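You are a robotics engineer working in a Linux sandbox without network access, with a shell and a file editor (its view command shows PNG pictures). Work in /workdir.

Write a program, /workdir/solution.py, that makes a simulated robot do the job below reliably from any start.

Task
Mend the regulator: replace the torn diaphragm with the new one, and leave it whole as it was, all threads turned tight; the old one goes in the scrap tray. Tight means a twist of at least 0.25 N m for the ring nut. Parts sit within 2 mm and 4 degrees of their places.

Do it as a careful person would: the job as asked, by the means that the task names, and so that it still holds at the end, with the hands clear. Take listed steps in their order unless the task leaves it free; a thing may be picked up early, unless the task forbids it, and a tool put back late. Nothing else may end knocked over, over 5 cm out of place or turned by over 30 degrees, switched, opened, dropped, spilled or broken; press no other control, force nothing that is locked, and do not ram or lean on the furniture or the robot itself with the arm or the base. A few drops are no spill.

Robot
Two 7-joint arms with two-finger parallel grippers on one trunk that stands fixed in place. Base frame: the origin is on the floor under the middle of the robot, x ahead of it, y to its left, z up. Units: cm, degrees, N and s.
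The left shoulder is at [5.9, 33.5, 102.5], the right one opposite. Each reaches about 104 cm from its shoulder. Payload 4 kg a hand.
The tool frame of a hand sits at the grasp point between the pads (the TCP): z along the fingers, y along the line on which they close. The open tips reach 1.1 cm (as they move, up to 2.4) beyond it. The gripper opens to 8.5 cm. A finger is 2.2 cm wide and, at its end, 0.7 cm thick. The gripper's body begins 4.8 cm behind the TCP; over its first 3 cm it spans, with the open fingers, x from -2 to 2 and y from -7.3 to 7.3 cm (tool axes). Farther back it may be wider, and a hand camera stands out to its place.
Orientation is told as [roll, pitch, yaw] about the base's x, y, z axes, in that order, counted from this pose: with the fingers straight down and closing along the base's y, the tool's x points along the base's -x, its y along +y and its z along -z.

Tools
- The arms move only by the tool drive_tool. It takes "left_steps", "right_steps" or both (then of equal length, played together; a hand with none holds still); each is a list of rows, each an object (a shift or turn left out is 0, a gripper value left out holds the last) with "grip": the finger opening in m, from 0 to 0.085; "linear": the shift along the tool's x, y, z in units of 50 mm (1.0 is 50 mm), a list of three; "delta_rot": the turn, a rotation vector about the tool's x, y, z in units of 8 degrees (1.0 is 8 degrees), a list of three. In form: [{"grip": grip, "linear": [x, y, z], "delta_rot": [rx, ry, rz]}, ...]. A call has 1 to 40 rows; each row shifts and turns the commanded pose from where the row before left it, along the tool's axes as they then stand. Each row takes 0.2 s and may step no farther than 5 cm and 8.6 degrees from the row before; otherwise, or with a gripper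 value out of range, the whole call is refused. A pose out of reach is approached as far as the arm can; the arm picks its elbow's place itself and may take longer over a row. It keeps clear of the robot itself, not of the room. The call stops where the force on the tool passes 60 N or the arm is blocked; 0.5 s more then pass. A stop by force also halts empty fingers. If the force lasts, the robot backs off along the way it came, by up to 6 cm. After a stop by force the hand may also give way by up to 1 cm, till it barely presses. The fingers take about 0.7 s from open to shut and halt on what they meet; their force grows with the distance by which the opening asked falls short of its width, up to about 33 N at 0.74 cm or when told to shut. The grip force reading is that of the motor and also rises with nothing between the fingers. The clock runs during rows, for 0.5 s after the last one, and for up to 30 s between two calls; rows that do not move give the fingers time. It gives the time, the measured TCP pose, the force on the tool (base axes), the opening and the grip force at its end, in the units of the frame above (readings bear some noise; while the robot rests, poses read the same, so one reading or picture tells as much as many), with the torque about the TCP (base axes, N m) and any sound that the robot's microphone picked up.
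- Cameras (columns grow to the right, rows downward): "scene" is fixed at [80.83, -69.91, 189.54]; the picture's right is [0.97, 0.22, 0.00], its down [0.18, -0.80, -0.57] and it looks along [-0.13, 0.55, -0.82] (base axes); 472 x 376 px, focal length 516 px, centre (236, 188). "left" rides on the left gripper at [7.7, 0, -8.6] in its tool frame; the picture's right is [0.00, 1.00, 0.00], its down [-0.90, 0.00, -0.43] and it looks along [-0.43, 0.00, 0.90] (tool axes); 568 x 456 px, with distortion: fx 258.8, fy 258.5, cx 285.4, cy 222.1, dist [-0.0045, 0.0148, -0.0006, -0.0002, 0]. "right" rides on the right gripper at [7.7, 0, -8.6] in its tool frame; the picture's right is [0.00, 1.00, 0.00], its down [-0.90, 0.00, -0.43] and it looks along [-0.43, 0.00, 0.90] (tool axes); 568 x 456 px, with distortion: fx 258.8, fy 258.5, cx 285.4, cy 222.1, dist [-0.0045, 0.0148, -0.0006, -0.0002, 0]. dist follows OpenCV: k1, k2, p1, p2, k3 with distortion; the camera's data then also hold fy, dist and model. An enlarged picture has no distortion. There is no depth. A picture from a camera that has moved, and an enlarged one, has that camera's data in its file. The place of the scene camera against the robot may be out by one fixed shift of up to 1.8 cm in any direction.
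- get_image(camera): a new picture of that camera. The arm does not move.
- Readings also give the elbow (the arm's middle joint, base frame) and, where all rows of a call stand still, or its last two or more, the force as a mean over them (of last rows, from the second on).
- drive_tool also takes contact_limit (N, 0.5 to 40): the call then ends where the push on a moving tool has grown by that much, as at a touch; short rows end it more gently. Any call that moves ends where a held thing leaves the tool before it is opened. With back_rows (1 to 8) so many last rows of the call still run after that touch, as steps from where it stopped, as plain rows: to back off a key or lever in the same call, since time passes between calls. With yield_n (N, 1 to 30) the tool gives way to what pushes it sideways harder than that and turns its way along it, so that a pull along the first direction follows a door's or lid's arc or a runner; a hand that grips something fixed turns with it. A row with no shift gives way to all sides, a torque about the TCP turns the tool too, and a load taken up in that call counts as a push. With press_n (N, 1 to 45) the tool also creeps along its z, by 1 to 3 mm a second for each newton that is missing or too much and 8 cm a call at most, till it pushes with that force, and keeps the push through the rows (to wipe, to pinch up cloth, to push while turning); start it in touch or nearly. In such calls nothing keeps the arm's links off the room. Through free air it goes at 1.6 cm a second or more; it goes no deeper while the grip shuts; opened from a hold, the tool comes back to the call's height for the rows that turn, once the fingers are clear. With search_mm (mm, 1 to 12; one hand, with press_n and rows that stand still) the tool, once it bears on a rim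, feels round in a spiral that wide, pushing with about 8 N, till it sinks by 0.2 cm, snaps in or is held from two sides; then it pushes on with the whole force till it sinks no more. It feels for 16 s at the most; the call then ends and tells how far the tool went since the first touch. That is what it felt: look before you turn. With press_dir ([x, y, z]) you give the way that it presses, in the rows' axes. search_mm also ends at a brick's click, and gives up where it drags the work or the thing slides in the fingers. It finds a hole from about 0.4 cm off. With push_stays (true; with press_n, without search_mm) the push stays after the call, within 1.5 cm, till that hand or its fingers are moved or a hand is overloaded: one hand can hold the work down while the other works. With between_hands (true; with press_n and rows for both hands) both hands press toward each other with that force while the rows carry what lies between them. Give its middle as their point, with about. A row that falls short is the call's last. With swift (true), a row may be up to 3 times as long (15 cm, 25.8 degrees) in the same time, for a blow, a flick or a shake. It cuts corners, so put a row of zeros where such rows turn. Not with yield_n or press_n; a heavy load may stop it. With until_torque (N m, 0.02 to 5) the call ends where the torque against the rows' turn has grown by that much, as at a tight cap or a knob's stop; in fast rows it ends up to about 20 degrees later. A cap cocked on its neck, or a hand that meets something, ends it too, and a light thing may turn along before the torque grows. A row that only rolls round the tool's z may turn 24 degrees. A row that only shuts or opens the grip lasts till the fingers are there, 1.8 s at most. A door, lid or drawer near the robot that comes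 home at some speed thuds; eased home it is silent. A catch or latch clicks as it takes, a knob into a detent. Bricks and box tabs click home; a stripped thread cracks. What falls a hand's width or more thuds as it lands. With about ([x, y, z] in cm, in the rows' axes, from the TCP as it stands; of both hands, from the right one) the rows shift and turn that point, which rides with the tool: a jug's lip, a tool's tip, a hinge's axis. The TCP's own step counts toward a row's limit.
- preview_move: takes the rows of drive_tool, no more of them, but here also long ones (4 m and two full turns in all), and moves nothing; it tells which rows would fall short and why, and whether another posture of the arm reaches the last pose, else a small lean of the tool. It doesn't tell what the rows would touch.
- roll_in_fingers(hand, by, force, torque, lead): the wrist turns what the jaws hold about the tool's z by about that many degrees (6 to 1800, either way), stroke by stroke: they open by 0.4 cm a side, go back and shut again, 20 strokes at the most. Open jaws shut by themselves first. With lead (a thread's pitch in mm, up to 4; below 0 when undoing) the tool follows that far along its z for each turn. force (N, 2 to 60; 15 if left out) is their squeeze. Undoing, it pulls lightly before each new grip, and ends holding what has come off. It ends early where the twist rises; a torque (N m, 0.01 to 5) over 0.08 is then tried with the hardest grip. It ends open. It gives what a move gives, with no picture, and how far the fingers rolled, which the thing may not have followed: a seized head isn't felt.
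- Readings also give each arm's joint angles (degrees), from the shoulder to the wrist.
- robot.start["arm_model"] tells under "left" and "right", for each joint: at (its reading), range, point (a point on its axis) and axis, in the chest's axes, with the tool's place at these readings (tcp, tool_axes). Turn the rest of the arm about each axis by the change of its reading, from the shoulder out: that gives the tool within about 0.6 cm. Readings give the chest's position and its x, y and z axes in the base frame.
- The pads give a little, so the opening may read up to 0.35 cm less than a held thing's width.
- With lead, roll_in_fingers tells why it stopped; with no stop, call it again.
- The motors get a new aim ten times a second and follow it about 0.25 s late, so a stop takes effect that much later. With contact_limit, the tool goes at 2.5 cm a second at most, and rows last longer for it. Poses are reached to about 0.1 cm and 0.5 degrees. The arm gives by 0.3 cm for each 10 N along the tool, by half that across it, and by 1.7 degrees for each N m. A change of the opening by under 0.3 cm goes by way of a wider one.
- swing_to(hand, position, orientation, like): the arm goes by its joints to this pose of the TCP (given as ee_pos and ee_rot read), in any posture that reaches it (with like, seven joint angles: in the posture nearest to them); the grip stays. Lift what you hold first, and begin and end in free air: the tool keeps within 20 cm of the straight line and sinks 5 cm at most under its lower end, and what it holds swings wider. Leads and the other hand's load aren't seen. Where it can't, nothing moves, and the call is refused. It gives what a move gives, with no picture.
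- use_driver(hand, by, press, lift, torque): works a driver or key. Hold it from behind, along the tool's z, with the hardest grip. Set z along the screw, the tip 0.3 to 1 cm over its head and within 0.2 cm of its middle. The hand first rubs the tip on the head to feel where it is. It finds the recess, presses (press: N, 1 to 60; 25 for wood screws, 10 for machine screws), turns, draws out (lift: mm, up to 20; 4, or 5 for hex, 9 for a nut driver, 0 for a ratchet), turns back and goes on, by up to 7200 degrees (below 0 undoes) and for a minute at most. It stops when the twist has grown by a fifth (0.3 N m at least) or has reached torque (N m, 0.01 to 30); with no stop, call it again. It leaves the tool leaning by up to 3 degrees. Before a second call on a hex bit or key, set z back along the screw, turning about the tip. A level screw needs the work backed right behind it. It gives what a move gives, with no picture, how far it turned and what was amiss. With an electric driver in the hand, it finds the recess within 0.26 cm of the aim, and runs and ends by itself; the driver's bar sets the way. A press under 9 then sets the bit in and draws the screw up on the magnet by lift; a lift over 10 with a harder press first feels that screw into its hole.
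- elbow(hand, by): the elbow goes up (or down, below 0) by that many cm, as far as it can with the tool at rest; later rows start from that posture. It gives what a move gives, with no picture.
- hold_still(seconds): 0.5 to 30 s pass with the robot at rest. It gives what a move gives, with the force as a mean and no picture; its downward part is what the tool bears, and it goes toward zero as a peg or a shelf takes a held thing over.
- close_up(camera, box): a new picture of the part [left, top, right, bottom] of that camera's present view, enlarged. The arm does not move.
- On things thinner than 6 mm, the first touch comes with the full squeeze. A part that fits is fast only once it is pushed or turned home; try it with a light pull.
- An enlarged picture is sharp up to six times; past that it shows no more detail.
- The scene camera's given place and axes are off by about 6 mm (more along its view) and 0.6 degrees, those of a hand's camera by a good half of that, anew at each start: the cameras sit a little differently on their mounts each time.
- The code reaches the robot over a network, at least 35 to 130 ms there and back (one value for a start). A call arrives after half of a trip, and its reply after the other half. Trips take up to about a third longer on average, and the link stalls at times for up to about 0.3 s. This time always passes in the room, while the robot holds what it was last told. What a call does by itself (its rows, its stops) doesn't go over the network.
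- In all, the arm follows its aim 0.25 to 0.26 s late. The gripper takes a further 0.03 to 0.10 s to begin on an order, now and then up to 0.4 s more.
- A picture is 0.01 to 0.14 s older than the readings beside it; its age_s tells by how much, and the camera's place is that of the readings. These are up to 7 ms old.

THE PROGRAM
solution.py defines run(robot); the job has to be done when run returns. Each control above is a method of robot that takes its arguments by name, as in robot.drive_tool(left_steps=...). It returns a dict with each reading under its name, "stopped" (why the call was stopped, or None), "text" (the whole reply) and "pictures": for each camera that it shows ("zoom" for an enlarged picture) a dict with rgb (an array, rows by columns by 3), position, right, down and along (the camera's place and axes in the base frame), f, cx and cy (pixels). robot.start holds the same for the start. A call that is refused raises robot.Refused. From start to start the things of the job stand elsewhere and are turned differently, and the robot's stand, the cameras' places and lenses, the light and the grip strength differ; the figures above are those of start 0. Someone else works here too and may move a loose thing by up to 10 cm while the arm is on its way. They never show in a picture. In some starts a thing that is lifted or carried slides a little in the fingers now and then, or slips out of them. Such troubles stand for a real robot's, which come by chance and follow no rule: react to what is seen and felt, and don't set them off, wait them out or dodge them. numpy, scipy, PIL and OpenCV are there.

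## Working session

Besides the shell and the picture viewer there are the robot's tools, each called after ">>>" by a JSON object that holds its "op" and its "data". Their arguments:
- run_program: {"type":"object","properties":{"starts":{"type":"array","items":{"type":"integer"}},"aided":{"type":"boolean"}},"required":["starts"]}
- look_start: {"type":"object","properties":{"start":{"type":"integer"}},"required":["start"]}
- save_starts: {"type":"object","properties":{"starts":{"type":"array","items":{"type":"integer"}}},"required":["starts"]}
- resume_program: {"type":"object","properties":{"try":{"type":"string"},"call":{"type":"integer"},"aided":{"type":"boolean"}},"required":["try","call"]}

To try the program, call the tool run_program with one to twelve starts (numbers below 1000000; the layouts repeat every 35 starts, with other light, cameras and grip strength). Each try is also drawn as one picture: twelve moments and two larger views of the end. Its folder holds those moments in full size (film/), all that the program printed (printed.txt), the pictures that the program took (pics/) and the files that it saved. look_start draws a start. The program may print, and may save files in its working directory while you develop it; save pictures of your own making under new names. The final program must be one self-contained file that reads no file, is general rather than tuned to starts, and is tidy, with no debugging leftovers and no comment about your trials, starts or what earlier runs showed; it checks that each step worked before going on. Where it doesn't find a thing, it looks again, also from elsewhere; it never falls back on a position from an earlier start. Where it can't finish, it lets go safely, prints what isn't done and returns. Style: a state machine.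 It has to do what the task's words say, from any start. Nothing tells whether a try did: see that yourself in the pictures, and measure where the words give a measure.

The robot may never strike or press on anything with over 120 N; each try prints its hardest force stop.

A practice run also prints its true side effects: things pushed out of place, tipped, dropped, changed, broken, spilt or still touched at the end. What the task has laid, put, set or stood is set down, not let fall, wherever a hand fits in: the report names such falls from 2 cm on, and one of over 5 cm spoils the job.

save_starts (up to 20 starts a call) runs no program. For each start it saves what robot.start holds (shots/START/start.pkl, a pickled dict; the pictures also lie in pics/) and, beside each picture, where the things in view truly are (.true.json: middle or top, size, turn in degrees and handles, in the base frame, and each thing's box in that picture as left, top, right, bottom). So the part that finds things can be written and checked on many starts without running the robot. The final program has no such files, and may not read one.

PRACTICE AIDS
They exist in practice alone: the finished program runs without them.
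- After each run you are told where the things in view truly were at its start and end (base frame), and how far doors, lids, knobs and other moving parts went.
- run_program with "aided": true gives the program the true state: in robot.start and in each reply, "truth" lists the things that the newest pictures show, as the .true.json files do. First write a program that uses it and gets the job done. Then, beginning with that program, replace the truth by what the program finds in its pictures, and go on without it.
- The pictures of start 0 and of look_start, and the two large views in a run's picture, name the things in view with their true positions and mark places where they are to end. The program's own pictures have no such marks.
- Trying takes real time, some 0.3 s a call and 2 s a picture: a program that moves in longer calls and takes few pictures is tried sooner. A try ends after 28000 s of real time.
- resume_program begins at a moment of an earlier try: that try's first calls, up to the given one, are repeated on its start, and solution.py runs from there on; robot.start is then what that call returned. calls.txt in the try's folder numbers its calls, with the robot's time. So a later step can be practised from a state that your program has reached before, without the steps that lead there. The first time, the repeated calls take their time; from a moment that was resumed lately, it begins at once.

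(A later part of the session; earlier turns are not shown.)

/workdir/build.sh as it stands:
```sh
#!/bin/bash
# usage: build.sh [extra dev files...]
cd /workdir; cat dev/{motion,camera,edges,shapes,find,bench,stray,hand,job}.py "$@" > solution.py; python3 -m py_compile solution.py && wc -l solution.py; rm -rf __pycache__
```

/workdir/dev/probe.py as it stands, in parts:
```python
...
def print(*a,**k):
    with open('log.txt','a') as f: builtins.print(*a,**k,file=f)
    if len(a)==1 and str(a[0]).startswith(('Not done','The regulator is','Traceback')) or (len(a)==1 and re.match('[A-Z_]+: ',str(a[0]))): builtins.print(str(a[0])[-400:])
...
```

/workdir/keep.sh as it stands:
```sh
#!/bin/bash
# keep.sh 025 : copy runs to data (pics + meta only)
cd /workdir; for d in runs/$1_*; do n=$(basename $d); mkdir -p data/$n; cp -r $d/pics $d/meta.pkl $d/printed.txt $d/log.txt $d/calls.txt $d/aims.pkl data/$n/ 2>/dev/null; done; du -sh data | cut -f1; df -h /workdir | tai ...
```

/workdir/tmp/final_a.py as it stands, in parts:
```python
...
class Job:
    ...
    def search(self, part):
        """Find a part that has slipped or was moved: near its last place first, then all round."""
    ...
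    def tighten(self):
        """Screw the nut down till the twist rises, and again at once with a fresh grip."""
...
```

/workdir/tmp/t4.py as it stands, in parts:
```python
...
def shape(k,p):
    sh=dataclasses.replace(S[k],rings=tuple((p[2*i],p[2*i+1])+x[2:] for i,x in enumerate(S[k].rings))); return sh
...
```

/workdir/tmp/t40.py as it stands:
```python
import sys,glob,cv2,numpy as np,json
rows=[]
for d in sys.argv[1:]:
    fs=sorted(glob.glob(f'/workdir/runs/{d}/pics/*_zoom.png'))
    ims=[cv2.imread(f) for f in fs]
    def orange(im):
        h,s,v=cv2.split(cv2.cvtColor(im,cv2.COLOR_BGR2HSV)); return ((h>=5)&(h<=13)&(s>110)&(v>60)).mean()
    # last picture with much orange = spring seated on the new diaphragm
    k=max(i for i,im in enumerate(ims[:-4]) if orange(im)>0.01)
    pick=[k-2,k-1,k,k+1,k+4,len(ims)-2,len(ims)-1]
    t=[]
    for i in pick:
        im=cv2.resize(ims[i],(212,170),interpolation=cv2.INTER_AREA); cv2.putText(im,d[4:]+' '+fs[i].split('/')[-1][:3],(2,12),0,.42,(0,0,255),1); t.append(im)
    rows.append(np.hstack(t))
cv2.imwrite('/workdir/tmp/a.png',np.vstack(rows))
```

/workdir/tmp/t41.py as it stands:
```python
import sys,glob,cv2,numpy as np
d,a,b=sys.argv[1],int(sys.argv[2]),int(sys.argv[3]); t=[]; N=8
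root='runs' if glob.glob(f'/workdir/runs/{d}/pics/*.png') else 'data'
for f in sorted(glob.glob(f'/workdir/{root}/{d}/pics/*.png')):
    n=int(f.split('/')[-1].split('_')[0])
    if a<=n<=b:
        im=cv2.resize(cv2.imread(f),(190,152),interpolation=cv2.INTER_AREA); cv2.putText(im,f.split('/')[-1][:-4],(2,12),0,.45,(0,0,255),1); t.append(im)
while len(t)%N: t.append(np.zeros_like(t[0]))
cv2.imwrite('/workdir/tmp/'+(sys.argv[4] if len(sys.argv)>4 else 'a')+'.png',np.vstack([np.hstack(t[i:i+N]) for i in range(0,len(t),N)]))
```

```bash
cd /workdir && cp tmp/final_d.py solution.py; ./keep.sh 072; for r in 30078 30045; do echo == $r; grep -E "MOUNT|SABOT| 7 q|LOCATE|^[0-9]+ |^[A-Z_]+: |!" data/072_start$r/log.txt | cut -c1-190;  grep -E " 1 q" data/072_start$r/log.txt | tail -22 | cut -c1-130; done
```

```text
4.2G
/dev/vda        252G   12G   70G  14% /
== 30078
0 SURVEY 
    fit#13 ring nut 7 q 0.82 d [ 0.24  0.24 -0.11] tilt 0.0 err [0.06 0.04 0.01] [-0.22  0.15  0.23  0.09 -0.09  0.22]
  MOUNT left [-0.22  0.15  0.23  0.09 -0.09  0.22]
38 SEARCH new diaphragm
  LOCATE#18 new diaphragm at [68.01 16.04 74.51] -> (array([67.94, 16.2 , 75.04]), 'tilt 0') true ([67.9, 16.2, 75.1], 0) 1.9s
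62 UNSCREW 
152 LAY_ASIDE ring nut
165 LAY_ASIDE bonnet
   ! 177.9 ['stopped in row 1 (left hand): the held thing left the tool; the commanded pose is now the measured one']
LAY_ASIDE: the bonnet is not in the fingers
180 SEARCH bonnet
  LOCATE#23 bonnet at [64.36  4.94 83.51] -> (array([64.34,  4.97, 82.21]), 'tilt 0') true ([64.3, 5.0, 82.3], 0) 1.7s
194 LAY_ASIDE bonnet
218 LAY_ASIDE spring
  SABOTAGE belief [71.44  9.93 74.01] [67.36 22.94 74.01]
    fit#34 bonnet 7 q 0.00 d [0. 0. 0.] tilt 0.0 err [-4.04 13.04  0.01] [0. 0. 0. 0. 0. 0.]
LAY_ASIDE: the close views do not agree
247 SEARCH bonnet
    fit#46 ring nut 7 q 0.92 d [ 0.01 -0.05 -0.01] tilt 0.0 err [ 0.03 -0.03 -0.01] [-0.21  0.18  0.13  0.03 -0.04 -0.14]
  MOUNT left [-0.21  0.18  0.13  0.03 -0.04 -0.14]
  LOCATE#49 bonnet at [71.76  9.4  74.51] -> (array([71.38,  9.93, 76.12]), 'tilt 0') true ([71.4, 9.9, 76.4], 0) 2.9s
296 LAY_ASIDE spring
322 SCRAP 
    fit#60 bonnet 7 q 0.80 d [-0.04 -0.04  0.09] tilt 0.0 err [-0.06 -0.01  0.1 ] [ 0.25  0.25 -0.28  0.31  0.27  0.76]
  MOUNT right [ 0.25  0.25 -0.28  0.31  0.27  0.76]
384 FIT new diaphragm
418 FIT spring
446 FIT bonnet
   ! 458.5 ['stopped in row 3 (left hand): the held thing left the tool; the commanded pose is now the measured one']
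FIT: the bonnet is not in the fingers
462 SEARCH bonnet
  LOCATE#76 bonnet at [71.39 10.24 74.51] -> (array([71.68, 10.58, 76.29]), 'tilt 0') true ([71.7, 10.6, 76.4], 0) 3.7s
475 RECHECK spring
  LOCATE#79 spring at [64.36  4.94 81.71] -> (array([64.42,  5.06, 81.99]), 'tilt 2') true ([64.5, 5.0, 81.8], 0) 0.7s
494 FIT bonnet
524 ALIGN 
540 FIT ring nut
564 TIGHTEN 
654 CHECK 
660 DONE 
    fit#71 bonnet 1 q 0.69 d [-0.07 -0.01  0.01] tilt 0.0 err [ 0.01 -0.02  0.02] 
    fit#76 bonnet 1 q 0.81 d [-0.02 -0.   -0.  ] tilt 0.2 err [-0.02 -0.02 -0.01] 
    fit#76 bonnet 1 q 0.87 d [ 0.01 -0.01 -0.  ] tilt 0.2 err [ 0.   -0.03 -0.01] 
    fit#76 bonnet 1 q 0.82 d [0.01 0.01 0.  ] tilt 0.2 err [ 0.   -0.01 -0.01] 
    fit#76 bonnet 1 q 0.57 d [-0.   -0.02  0.  ] tilt 171.2 err [-0.05 -0.02  0.87] 
    fit#76 bonnet 1 q 0.69 d [-0.  0. -0.] tilt 171.2 err [-0.05 -0.    0.87] 
    fit#76 bonnet 1 q 0.51 d [0.03 0.05 0.01] tilt 171.2 err [-0.02  0.04  0.88] 
    fit#79 spring 1 q 0.74 d [0.01 0.   0.  ] tilt 1.8 err [-0.12  0.06  0.19] 
    fit#79 spring 1 q 0.65 d [-0.03 -0.    0.  ] tilt 1.8 err [-0.16  0.05  0.19] 
    fit#79 spring 1 q 0.75 d [0.03 0.   0.  ] tilt 1.8 err [-0.1   0.06  0.19] 
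    fit#80 bonnet 1 q 0.86 d [ 0.03 -0.    0.  ] tilt 0.0 err [ 0.01 -0.02  0.01] 
    fit#81 bonnet 1 q 0.64 d [-0.04 -0.01 -0.04] tilt 0.0 err [-0.03 -0.02 -0.04] 
    fit#82 bonnet 1 q 0.67 d [-0.13 -0.01 -0.14] tilt 0.0 err [-0.12 -0.02 -0.11] 
    fit#83 bonnet 1 q 0.76 d [ 0.09 -0.    0.09] tilt 0.0 err [ 0.06 -0.02  0.03] 
    fit#84 bonnet 1 q 0.91 d [0.04 0.   0.12] tilt 0.2 err [-0.   -0.05  0.12] 
    fit#87 bonnet 1 q 0.89 d [0.03 0.02 0.2 ] tilt 0.3 err [-0.01 -0.04  0.21] 
    fit#88 ring nut 1 q 0.87 d [ 0.01 -0.06  0.  ] tilt 0.0 err [ 0.03 -0.03  0.01] 
    fit#89 ring nut 1 q 0.91 d [-0.04  0.05 -0.12] tilt 0.0 err [-0.01  0.02 -0.11] 
    fit#90 ring nut 1 q 0.87 d [-0.03  0.02 -0.09] tilt 0.1 err [ 0.05  0.02 -0.12] 
    fit#91 ring nut 1 q 0.80 d [-0.02 -0.03  0.13] tilt 1.0 err [0.04 0.02 0.14] 
    fit#92 ring nut 1 q 0.84 d [-0.01 -0.01  0.03] tilt 0.0 err [0.05 0.04 0.04] 
    fit#94 torn diaphragm 1 q 1.00 d [-0.    0.01  0.  ] tilt 0.0 err [-0.01  0.02  0.01] 
== 30045
0 SURVEY 
    fit#13 ring nut 7 q 0.80 d [ 0.05 -0.61  0.39] tilt 0.0 err [ 0.01 -0.01 -0.02] [ 0.42 -0.11  0.43  0.26  0.14 -0.2 ]
  MOUNT left [ 0.42 -0.11  0.43  0.26  0.14 -0.2 ]
38 SEARCH new diaphragm
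  LOCATE#18 new diaphragm at [67.19 33.19 74.48] -> (array([67.13, 33.1 , 75.05]), 'tilt 0') true ([67.1, 33.1, 75.1], 0) 1.9s
60 UNSCREW 
149 LAY_ASIDE ring nut
164 LAY_ASIDE bonnet
185 LAY_ASIDE spring
  SABOTAGE belief [48.01 59.02 73.98] [71.01 56.99 73.98]
    fit#31 bonnet 7 q 0.00 d [0. 0. 0.] tilt 0.0 err [23.01 -2.01 -0.02] [0. 0. 0. 0. 0. 0.]
LAY_ASIDE: the close views do not agree
213 SEARCH bonnet
    fit#43 ring nut 7 q 0.86 d [-0.    0.01 -0.02] tilt 0.0 err [-0.01 -0.03 -0.04] [ 0.4  -0.14  0.34  0.18  0.23  0.06]
  MOUNT left [ 0.4  -0.14  0.34  0.18  0.23  0.06]
  LOCATE#46 bonnet at [52.98 55.44 74.48] -> (array([48.08, 58.99, 76.24]), 'tilt 0') true ([48.0, 59.0, 76.4], 0) 2.4s
  LOCATE#49 bonnet at [48.08 58.99 76.24] -> (array([48.02, 59.04, 76.21]), 'tilt 0') true ([48.0, 59.0, 76.4], 0) 3.0s
286 LAY_ASIDE spring
312 SCRAP 
334 FIT new diaphragm
354 FIT spring
381 FIT bonnet
406 ALIGN 
421 FIT ring nut
446 TIGHTEN 
532 CHECK 
537 DONE 
    fit#49 bonnet 1 q 0.77 d [ 0.02 -0.   -0.  ] tilt 0.0 err [ 0.03  0.04 -0.09] 
    fit#49 bonnet 1 q 0.87 d [-0.01 -0.    0.  ] tilt 0.0 err [ 0.01  0.04 -0.09] 
    fit#49 bonnet 1 q 0.77 d [-0.  0. -0.] tilt 0.0 err [ 0.01  0.04 -0.1 ] 
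    fit#50 spring 1 q 0.74 d [-0.01 -0.    0.  ] tilt 0.0 err [ 0.03 -0.   -0.02] 
    fit#52 torn diaphragm 1 q 1.00 d [0.02 0.01 0.  ] tilt 0.0 err [ 0.05 -0.03 -0.02] 
    fit#53 diaphragm 1 q 0.89 d [ 0.04 -0.01  0.  ] tilt 0.0 err [ 0.07 -0.01 -0.02] 
    fit#54 diaphragm 1 q 0.75 d [0.02 0.03 0.  ] tilt 0.0 err [ 0.09  0.02 -0.02] 
    fit#55 diaphragm 1 q 0.74 d [ 0.    0.02 -0.01] tilt 0.1 err [ 0.1   0.06 -0.03] 
    fit#56 diaphragm 1 q 0.87 d [ 0.   -0.03  0.03] tilt 0.2 err [ 0.02 -0.04  0.02] 
    fit#57 spring 1 q 0.72 d [ 0.03 -0.05  0.  ] tilt 0.0 err [ 0.06 -0.06 -0.02] 
    fit#58 spring 1 q 0.70 d [-0.03  0.08  0.  ] tilt 0.0 err [-0.02 -0.03 -0.02] 
    fit#59 bonnet 1 q 0.80 d [ 0.04 -0.03  0.  ] tilt 0.0 err [ 0.06  0.01 -0.02] 
    fit#60 bonnet 1 q 0.69 d [-0.03  0.03 -0.03] tilt 0.0 err [ 0.03  0.01 -0.05] 
    fit#61 bonnet 1 q 0.72 d [-0.01  0.02 -0.01] tilt 0.0 err [ 0.02  0.08 -0.03] 
    fit#62 bonnet 1 q 0.84 d [ 0.02 -0.04  0.13] tilt 0.2 err [ 0.03 -0.05  0.11] 
    fit#65 bonnet 1 q 0.87 d [ 0.02 -0.03  0.15] tilt 0.2 err [ 0.03 -0.04  0.13] 
    fit#66 ring nut 1 q 0.90 d [ 0.01 -0.04  0.  ] tilt 0.0 err [ 0.01 -0.08 -0.02] 
    fit#67 ring nut 1 q 0.87 d [-0.02  0.07 -0.15] tilt 0.0 err [-0.01 -0.01 -0.17] 
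    fit#68 ring nut 1 q 0.85 d [-0.    0.04 -0.14] tilt 0.5 err [-0.01  0.03 -0.13] 
    fit#69 ring nut 1 q 0.83 d [-0.   -0.03  0.07] tilt 0.6 err [ 0.01 -0.04  0.05] 
    fit#70 ring nut 1 q 0.87 d [-0.03  0.02  0.08] tilt 0.0 err [-0.02  0.01  0.06] 
    fit#72 torn diaphragm 1 q 1.00 d [ 0.01 -0.04  0.  ] tilt 0.0 err [ 0.05 -0.06 -0.02] 
```

```bash
cd /workdir && ./build.sh && cmp solution.py tmp/final_d.py && echo plainD && grep -n -i -E "truth|pickle|open\(|SABOT|probe|start[0-9]| run [0-9]" solution.py
```

```text
2286 solution.py
plainD
```

>>> {"op": "run_program", "data": {"starts": [61006,62023,63040,64057,65074,66091,67108,68125,69142,70159,71176,72193]}}

```text
start 61006: the program ran to its end; ended at 474 s after 288 calls; force stops 0; side effects: none; picture: runs/073_start61006/film.png
truly, at the start (base frame, cm): diaphragm middle [61.1, 32.2, 75.1], turned -88.0 degrees; bonnet middle [47.0, 44.0, 82.3], turned 0.0 degrees; ring nut middle [47.0, 44.0, 80.2], turned 0.0 degrees; scrap tray top [70.6, 49.5, 74.4], turned 21.0 degrees; regulator leaflet middle [62.0, 72.3, 87.3], turned 14.0 degrees
truly, at the end (base frame, cm): bonnet middle [47.1, 44.0, 82.3], turned 0.0 degrees; ring nut middle [47.0, 44.0, 80.2], turned 172.0 degrees; torn diaphragm middle [70.5, 49.5, 75.5], turned 0.0 degrees; scrap tray top [70.6, 49.5, 74.4], turned 21.0 degrees
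truly, parts that move: brown kit box inner wall turns from 90 (shut) to 0 (open) degrees: 0 at the start, 0 to 0 on the way, 0 at the end; brown kit box wall top turns from 90 (shut) to 0 (open) degrees: -0 at the start, -0 to -0 on the way, -0 at the end; brown kit box left front ear turns from 90 (shut) to 0 (open) degrees: -0 at the start, -0 to -0 on the way, -0 at the end; brown kit box front wall turns from 90 (shut) to 0 (open) degrees: -0 at the start, -0 to -0 on the way, -0 at the end
FIT: the bonnet is not in the fingers
The regulator is mended.

start 62023: the program ran to its end; ended at 481 s after 283 calls; force stops 0; side effects: none; picture: runs/073_start62023/film.png
truly, at the start (base frame, cm): diaphragm middle [59.1, 16.6, 75.1], turned -38.0 degrees; bonnet middle [64.3, 5.0, 82.3], turned -45.0 degrees; ring nut middle [64.3, 5.0, 80.2], turned -45.0 degrees; scrap tray top [75.5, -19.1, 74.4], turned 47.0 degrees; scrap tray middle [75.5, -19.1, 75.2], turned 47.0 degrees
truly, at the end (base frame, cm): bonnet middle [64.3, 4.9, 82.3], turned -45.0 degrees; ring nut middle [64.3, 5.0, 80.2], turned -42.0 degrees; torn diaphragm middle [75.5, -19.0, 75.5], turned -45.0 degrees; scrap tray top [75.5, -19.1, 74.4], turned 47.0 degrees
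The regulator is mended.

start 63040: the program ran to its end; ended at 483 s after 288 calls; force stops 0; side effects: none; picture: runs/073_start63040/film.png
truly, at the start (base frame, cm): diaphragm middle [71.0, -20.5, 75.1], turned -146.0 degrees; bonnet middle [64.3, 5.0, 82.3], turned -45.0 degrees; ring nut middle [64.3, 5.0, 80.2], turned -45.0 degrees; scrap tray top [77.6, -7.6, 74.4], turned -44.0 degrees; scrap tray middle [77.6, -7.6, 75.2], turned -44.0 degrees
truly, at the end (base frame, cm): bonnet middle [64.3, 4.9, 82.3], turned -44.0 degrees; ring nut middle [64.3, 5.0, 80.2], turned -21.0 degrees; torn diaphragm middle [77.6, -7.7, 75.5], turned -45.0 degrees; scrap tray top [77.7, -7.6, 74.4], turned -43.0 degrees
truly, parts that move: brown kit box inner wall turns from 90 (shut) to 0 (open) degrees: 0 at the start, 0 to 0 on the way, 0 at the end; brown kit box wall top turns from 90 (shut) to 0 (open) degrees: -0 at the start, -0 to -0 on the way, -0 at the end; brown kit box right front ear turns from 90 (shut) to 0 (open) degrees: -0 at the start, -0 to -0 on the way, -0 at the end
The regulator is mended.

start 64057: the program ran to its end; ended at 508 s after 312 calls; force stops 0; side effects: none; picture: runs/073_start64057/film.png
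truly, at the start (base frame, cm): diaphragm middle [55.6, -9.5, 75.1], turned 0.0 degrees; bonnet middle [60.8, 1.4, 82.3], turned -45.0 degrees; ring nut middle [60.8, 1.4, 80.2], turned -45.0 degrees; scrap tray top [70.8, -15.8, 74.4], turned -51.0 degrees; scrap tray middle [70.8, -15.8, 75.2], turned -51.0 degrees; regulator leaflet middle [82.1, 5.7, 87.3], turned -36.0 degrees
truly, at the end (base frame, cm): bonnet middle [60.8, 1.5, 82.3], turned -45.0 degrees; ring nut middle [60.8, 1.4, 80.2], turned -34.0 degrees; torn diaphragm middle [70.8, -15.8, 75.5], turned -45.0 degrees; scrap tray top [70.8, -15.8, 74.4], turned -51.0 degrees
truly, parts that move: brown kit box inner wall turns from 90 (shut) to 0 (open) degrees: 0 at the start, 0 to 0 on the way, 0 at the end
FIT: the bonnet is not where it was
The regulator is mended.

start 65074: the program ran to its end; ended at 483 s after 299 calls; force stops 0; side effects: none; picture: runs/073_start65074/film.png
truly, at the start (base frame, cm): diaphragm middle [71.8, 1.0, 75.1], turned -152.0 degrees; bonnet middle [60.8, 1.4, 82.3], turned -45.0 degrees; ring nut middle [60.8, 1.4, 80.2], turned -45.0 degrees; scrap tray top [74.7, -13.6, 74.4], turned 108.0 degrees; scrap tray middle [74.7, -13.6, 75.2], turned 108.0 degrees
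truly, at the end (base frame, cm): bonnet middle [60.8, 1.4, 82.3], turned -45.0 degrees; ring nut middle [60.8, 1.4, 80.2], turned -37.0 degrees; torn diaphragm middle [74.8, -13.6, 75.5], turned -45.0 degrees; scrap tray top [74.7, -13.6, 74.4], turned 108.0 degrees
truly, parts that move: brown kit box inner wall turns from 90 (shut) to 0 (open) degrees: 0 at the start, 0 to 0 on the way, 0 at the end
The regulator is mended.

start 66091: the program ran to its end; ended at 487 s after 286 calls; force stops 0; side effects: none; picture: runs/073_start66091/film.png
truly, at the start (base frame, cm): diaphragm middle [57.6, -10.3, 75.1], turned 19.0 degrees; bonnet middle [60.8, 1.4, 82.3], turned -45.0 degrees; ring nut middle [60.8, 1.4, 80.2], turned -45.0 degrees; scrap tray top [76.1, -17.0, 74.4], turned -84.0 degrees
truly, at the end (base frame, cm): bonnet middle [60.8, 1.4, 82.3], turned -45.0 degrees; ring nut middle [60.8, 1.4, 80.2], turned -22.0 degrees; torn diaphragm middle [76.0, -17.1, 75.5], turned -45.0 degrees; scrap tray top [76.1, -17.0, 74.4], turned -84.0 degrees
truly, parts that move: brown kit box inner wall turns from 90 (shut) to 0 (open) degrees: 0 at the start, 0 to 0 on the way, 0 at the end; brown kit box wall top turns from 90 (shut) to 0 (open) degrees: -0 at the start, -0 to -0 on the way, -0 at the end; brown kit box front wall turns from 90 (shut) to 0 (open) degrees: -0 at the start, -0 to -0 on the way, -0 at the end; brown kit box right front ear turns from 90 (shut) to 0 (open) degrees: -0 at the start, -0 to -0 on the way, -0 at the end
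The regulator is mended.

start 67108: the program ran to its end; ended at 537 s after 308 calls; force stops 0; side effects: none; picture: runs/073_start67108/film.png
truly, at the start (base frame, cm): diaphragm middle [67.9, 16.2, 75.1], turned -125.0 degrees; bonnet middle [64.3, 4.9, 82.3], turned -45.0 degrees; ring nut middle [64.3, 4.9, 80.2], turned -45.0 degrees; scrap tray top [73.4, -14.8, 74.4], turned 131.0 degrees
truly, at the end (base frame, cm): bonnet middle [64.3, 4.9, 82.3], turned -45.0 degrees; ring nut middle [64.3, 4.9, 80.2], turned -40.0 degrees; torn diaphragm middle [73.3, -14.9, 75.5], turned -45.0 degrees; scrap tray top [73.5, -14.8, 74.4], turned 131.0 degrees
truly, parts that move: brown kit box inner wall turns from 90 (shut) to 0 (open) degrees: 0 at the start, 0 to 0 on the way, 0 at the end; brown kit box wall top turns from 90 (shut) to 0 (open) degrees: -0 at the start, -0 to -0 on the way, -0 at the end
FIT: the ring nut is not where it was
The regulator is mended.

start 68125: the program ran to its end; ended at 435 s after 252 calls; force stops 0; side effects: none; picture: runs/073_start68125/film.png
truly, at the start (base frame, cm): diaphragm middle [67.1, 33.1, 75.1], turned 69.0 degrees; bonnet middle [52.0, 44.0, 82.3], turned 0.0 degrees; ring nut middle [52.0, 44.0, 80.2], turned 0.0 degrees; scrap tray top [66.5, 46.6, 74.4], turned 137.0 degrees; scrap tray middle [66.5, 46.6, 75.2], turned 137.0 degrees
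truly, at the end (base frame, cm): bonnet middle [52.0, 44.0, 82.3], turned 1.0 degrees; ring nut middle [52.0, 44.0, 80.2], turned -98.0 degrees; torn diaphragm middle [66.5, 46.5, 75.5], turned 0.0 degrees; scrap tray top [66.5, 46.7, 74.4], turned 137.0 degrees
The regulator is mended.

start 69142: the program ran to its end; ended at 519 s after 290 calls; force stops 0; side effects: none; picture: runs/073_start69142/film.png
truly, at the start (base frame, cm): diaphragm middle [75.7, -22.9, 75.1], turned -90.0 degrees; bonnet middle [64.3, 5.0, 82.3], turned -45.0 degrees; ring nut middle [64.3, 5.0, 80.2], turned -45.0 degrees; scrap tray top [83.1, -13.8, 74.4], turned -69.0 degrees; scrap tray middle [83.1, -13.8, 75.2], turned -69.0 degrees
truly, at the end (base frame, cm): bonnet middle [64.4, 4.9, 82.3], turned -44.0 degrees; ring nut middle [64.3, 5.0, 80.2], turned -33.0 degrees; torn diaphragm middle [83.0, -13.8, 75.5], turned -45.0 degrees; scrap tray top [83.2, -13.8, 74.4], turned -69.0 degrees
truly, parts that move: brown kit box inner wall turns from 90 (shut) to 0 (open) degrees: 0 at the start, 0 to 0 on the way, 0 at the end; brown kit box right front ear turns from 90 (shut) to 0 (open) degrees: -0 at the start, -0 to -0 on the way, -0 at the end; brown kit box wall top turns from 90 (shut) to 0 (open) degrees: -0 at the start, -0 to -0 on the way, -0 at the end; brown kit box front wall turns from 90 (shut) to 0 (open) degrees: -0 at the start, -0 to -0 on the way, -0 at the end
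The regulator is mended.

start 70159: the program ran to its end; ended at 534 s after 312 calls; force stops 0; side effects: none; picture: runs/073_start70159/film.png
truly, at the start (base frame, cm): diaphragm middle [71.8, -10.2, 75.1], turned -136.0 degrees; bonnet middle [64.3, 5.0, 82.3], turned -45.0 degrees; ring nut middle [64.3, 5.0, 80.2], turned -45.0 degrees; scrap tray top [87.6, -5.1, 74.4], turned -37.0 degrees
truly, at the end (base frame, cm): bonnet middle [64.3, 4.9, 82.3], turned -44.0 degrees; ring nut middle [64.3, 5.0, 80.2], turned -21.0 degrees; torn diaphragm middle [87.6, -5.0, 75.5], turned -45.0 degrees; scrap tray top [87.6, -5.0, 74.4], turned -37.0 degrees
truly, parts that move: brown kit box inner wall turns from 90 (shut) to 0 (open) degrees: 0 at the start, 0 to 0 on the way, 0 at the end; brown kit box front wall turns from 90 (shut) to 0 (open) degrees: -0 at the start, -0 to -0 on the way, -0 at the end; brown kit box left front ear turns from 90 (shut) to 0 (open) degrees: -0 at the start, -0 to -0 on the way, -0 at the end
SCRAP: the torn diaphragm is not in the fingers
The regulator is mended.

start 71176: the program ran to its end; ended at 531 s after 298 calls; force stops 0; side effects: none; picture: runs/073_start71176/film.png
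truly, at the start (base frame, cm): diaphragm middle [69.2, -8.5, 75.1], turned 58.0 degrees; bonnet middle [64.3, 5.0, 82.3], turned -45.0 degrees; ring nut middle [64.3, 5.0, 80.2], turned -45.0 degrees; scrap tray top [82.7, -22.3, 74.4], turned -53.0 degrees; scrap tray middle [82.7, -22.3, 75.2], turned -53.0 degrees
truly, at the end (base frame, cm): bonnet middle [64.4, 5.0, 82.3], turned -45.0 degrees; ring nut middle [64.3, 5.0, 80.2], turned 129.0 degrees; torn diaphragm middle [82.7, -22.2, 75.5], turned -45.0 degrees; scrap tray top [82.7, -22.3, 74.4], turned -53.0 degrees
truly, parts that move: brown kit box inner wall turns from 90 (shut) to 0 (open) degrees: 0 at the start, 0 to 0 on the way, 0 at the end; brown kit box wall top turns from 90 (shut) to 0 (open) degrees: -0 at the start, -0 to -0 on the way, -0 at the end; brown kit box right front ear turns from 90 (shut) to 0 (open) degrees: -0 at the start, -0 to -0 on the way, -0 at the end; brown kit box front wall turns from 90 (shut) to 0 (open) degrees: -0 at the start, -0 to -0 on the way, -0 at the end; brown kit box left front ear turns from 90 (shut) to 0 (open) degrees: -0 at the start, -0 to -0 on the way, -0 at the end
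The regulator is mended.

start 72193: the program ran to its end; ended at 519 s after 290 calls; force stops 0; side effects: none; picture: runs/073_start72193/film.png
truly, at the start (base frame, cm): diaphragm middle [69.9, -18.8, 75.1], turned 47.0 degrees; bonnet middle [64.3, 5.0, 82.3], turned -45.0 degrees; ring nut middle [64.3, 5.0, 80.2], turned -45.0 degrees; scrap tray top [82.6, -14.5, 74.4], turned -9.0 degrees
truly, at the end (base frame, cm): bonnet middle [64.3, 5.0, 82.3], turned -44.0 degrees; ring nut middle [64.3, 5.0, 80.2], turned -21.0 degrees; torn diaphragm middle [82.6, -14.4, 75.5], turned -45.0 degrees; scrap tray top [82.6, -14.5, 74.4], turned -9.0 degrees
truly, parts that move: brown kit box inner wall turns from 90 (shut) to 0 (open) degrees: 0 at the start, 0 to 0 on the way, 0 at the end; brown kit box right front ear turns from 90 (shut) to 0 (open) degrees: -0 at the start, -0 to -0 on the way, -0 at the end; brown kit box wall top turns from 90 (shut) to 0 (open) degrees: -0 at the start, -0 to -0 on the way, -0 at the end; brown kit box front wall turns from 90 (shut) to 0 (open) degrees: -0 at the start, -0 to -0 on the way, -0 at the end; brown kit box left front ear turns from 90 (shut) to 0 (open) degrees: -0 at the start, -0 to -0 on the way, -0 at the end
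The regulator is mended.
```

```bash
cd /workdir && ./keep.sh 073; ls runs | grep ^073
```

```text
4.4G
/dev/vda        252G   12G   70G  15% /
073_start61006
073_start62023
073_start63040
073_start64057
073_start65074
073_start66091
073_start67108
073_start68125
073_start69142
073_start70159
073_start71176
073_start72193
```

```bash
cd /workdir; python3 tmp/t40.py 073_start{61006,62023,63040,64057,65074,66091} && cp tmp/a.png tmp/b.png && python3 tmp/t40.py 073_start{67108,68125,69142,70159,71176,72193} && python3 tmp/t41.py 073_start61006 195 275 c1 && python3 tmp/t41.py 073_start64057 215 295 c2 && python3 tmp/t41.py 073_start67108 255 315 e1 && python3 tmp/t41.py 073_start70159 150 235 e2 && python3 -c "
import cv2,numpy as np
t=[]
for n,s in (('c1',61006),('c2',64057),('e1',67108),('e2',70159)):
    im=cv2.imread(f'/workdir/tmp/{n}.png'); h=np.full((20,im.shape[1],3),255,np.uint8); cv2.putText(h,str(s),(2,15),0,.55,(0,0,0),1); t+=[h,im]
cv2.imwrite('/workdir/tmp/e3.png',np.vstack(t))"
```

```text
(no output)
```

View /workdir/tmp/b.png

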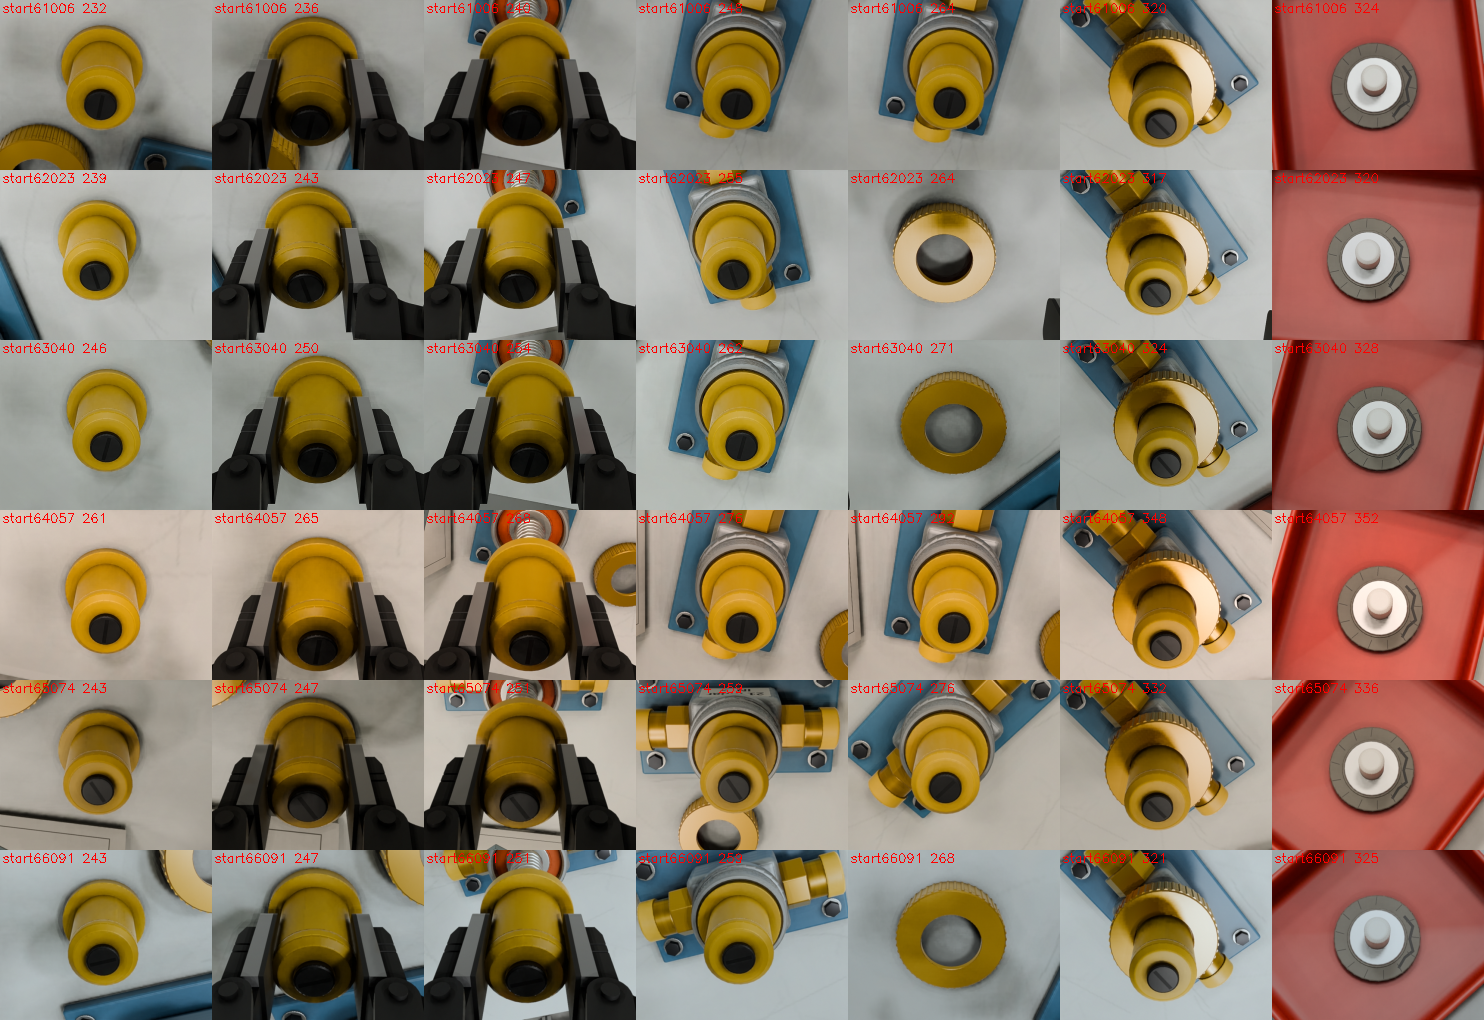

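View /workdir/tmp/a.png

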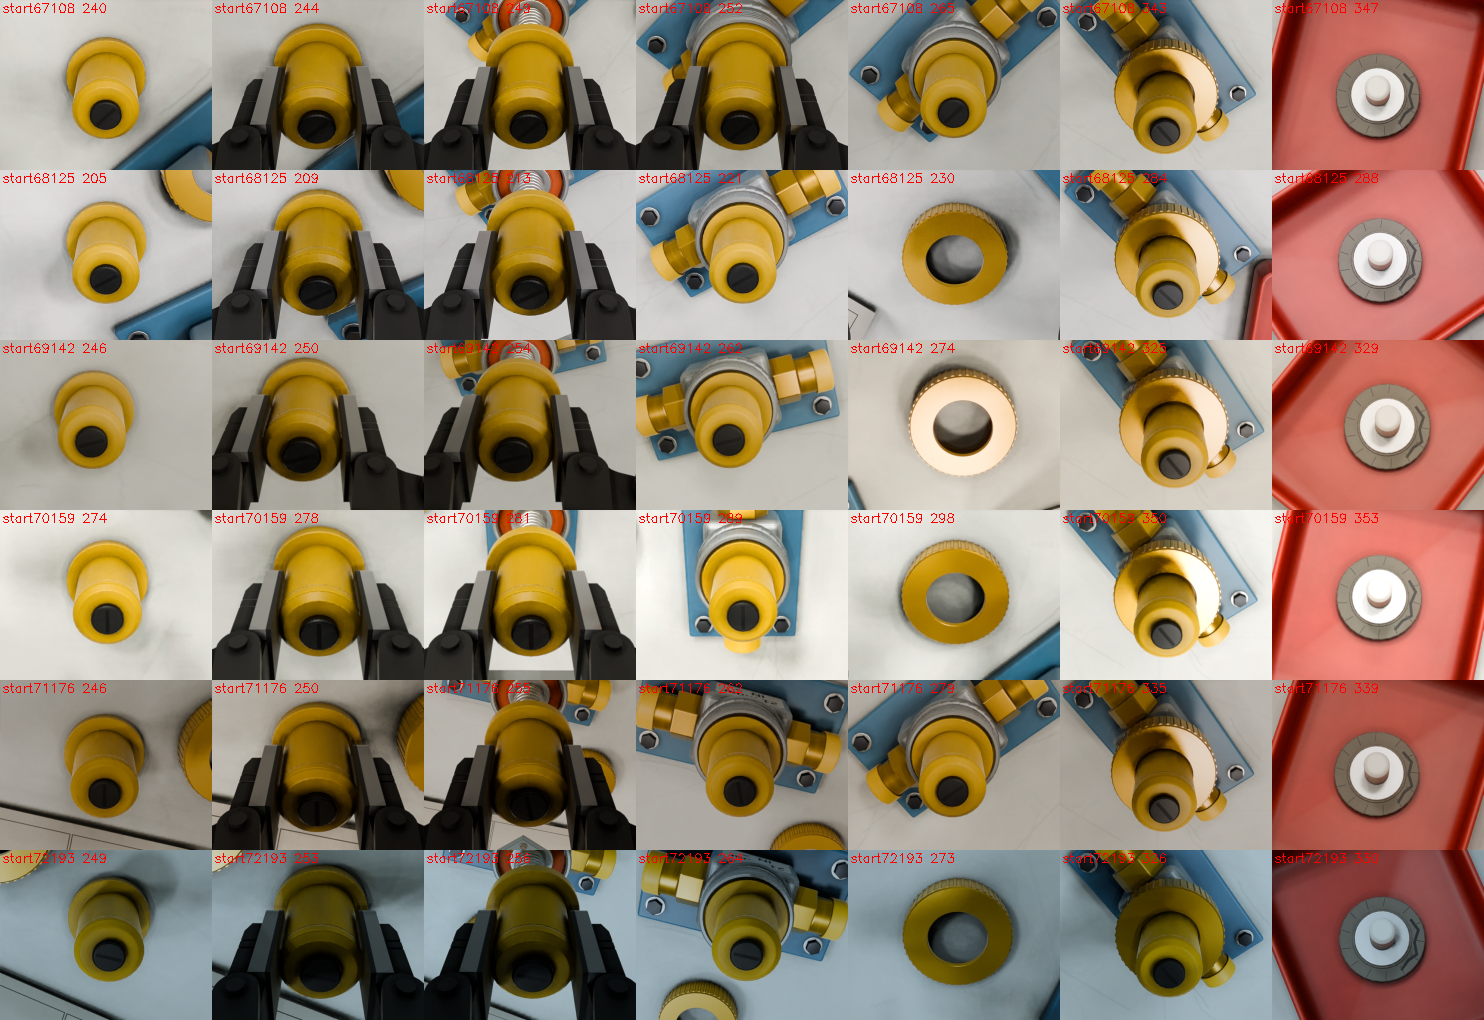

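View /workdir/tmp/e3.png

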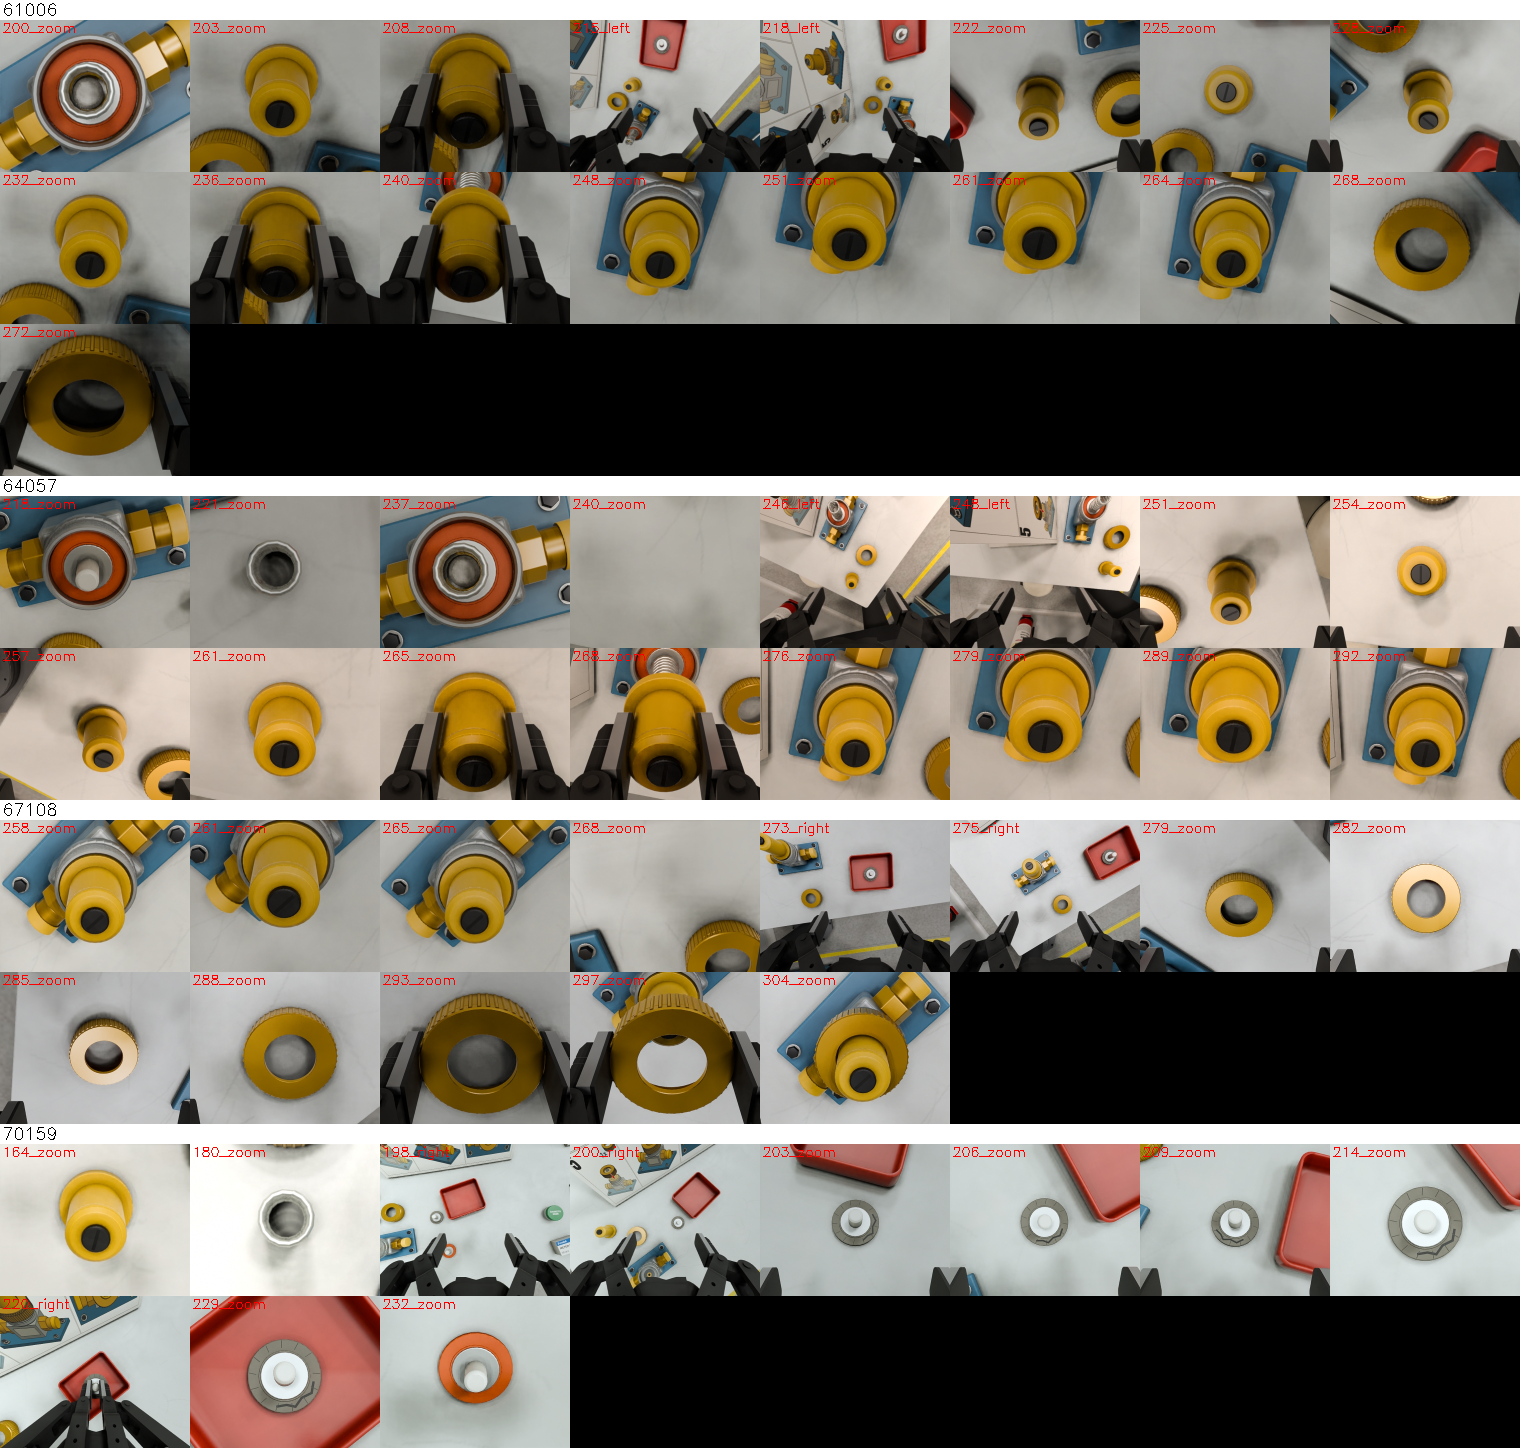

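```bash
cd /workdir && python3 - <<'E'
import cv2,numpy as np,glob,re
t=[]
for d in sorted(glob.glob('runs/073_*')):
    im=cv2.resize(cv2.imread(d+'/film.png')[600:,69:571],(376,300),interpolation=cv2.INTER_AREA); cv2.putText(im,d[-5:],(2,14),0,.5,(0,0,255),1); t.append(im)
cv2.imwrite('tmp/a.png',np.vstack([np.hstack(t[i:i+4]) for i in (0,4,8)]))
g=lambda f:re.search(r'    def tighten.*?\n\n    def ',open(f).read(),re.S).group()
print('tighten unchanged since the torque check:',g('solution.py')==g('tmp/final_a.py'))
E
grep -h "^TIGHT_TWIST" solution.py tmp/final_a.py; cmp solution.py runs/073_start61006/solution.py && echo "solution.py is the tried file"
```

```text
tighten unchanged since the torque check: True
TIGHT_TWIST = 0.3  # N m; a little over what is asked
TIGHT_TWIST = 0.3  # N m; a little over what is asked
solution.py is the tried file
```

View /workdir/tmp/a.png

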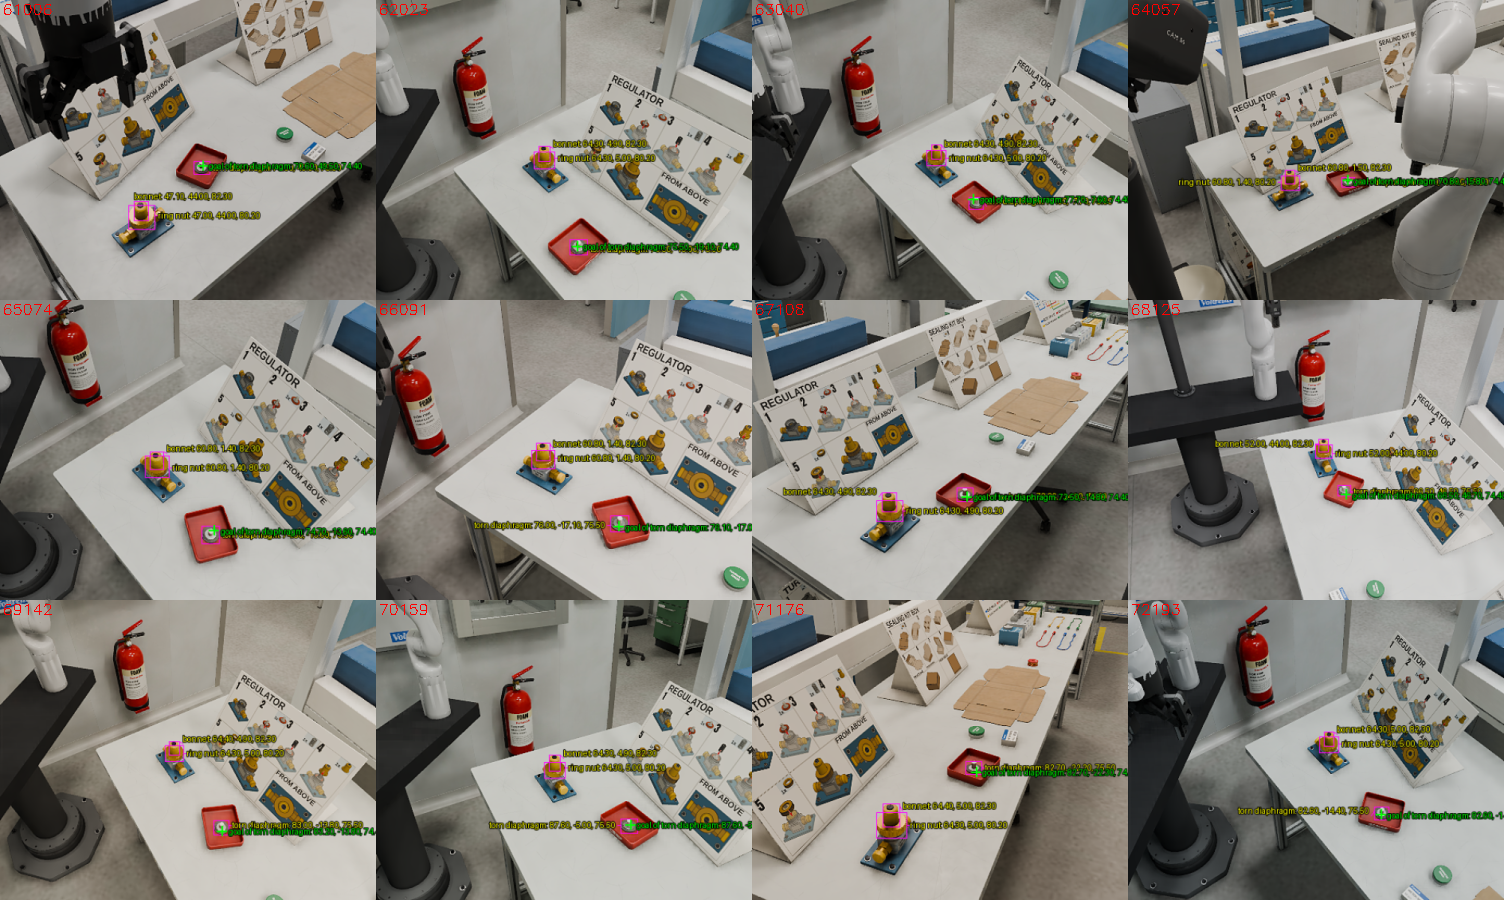

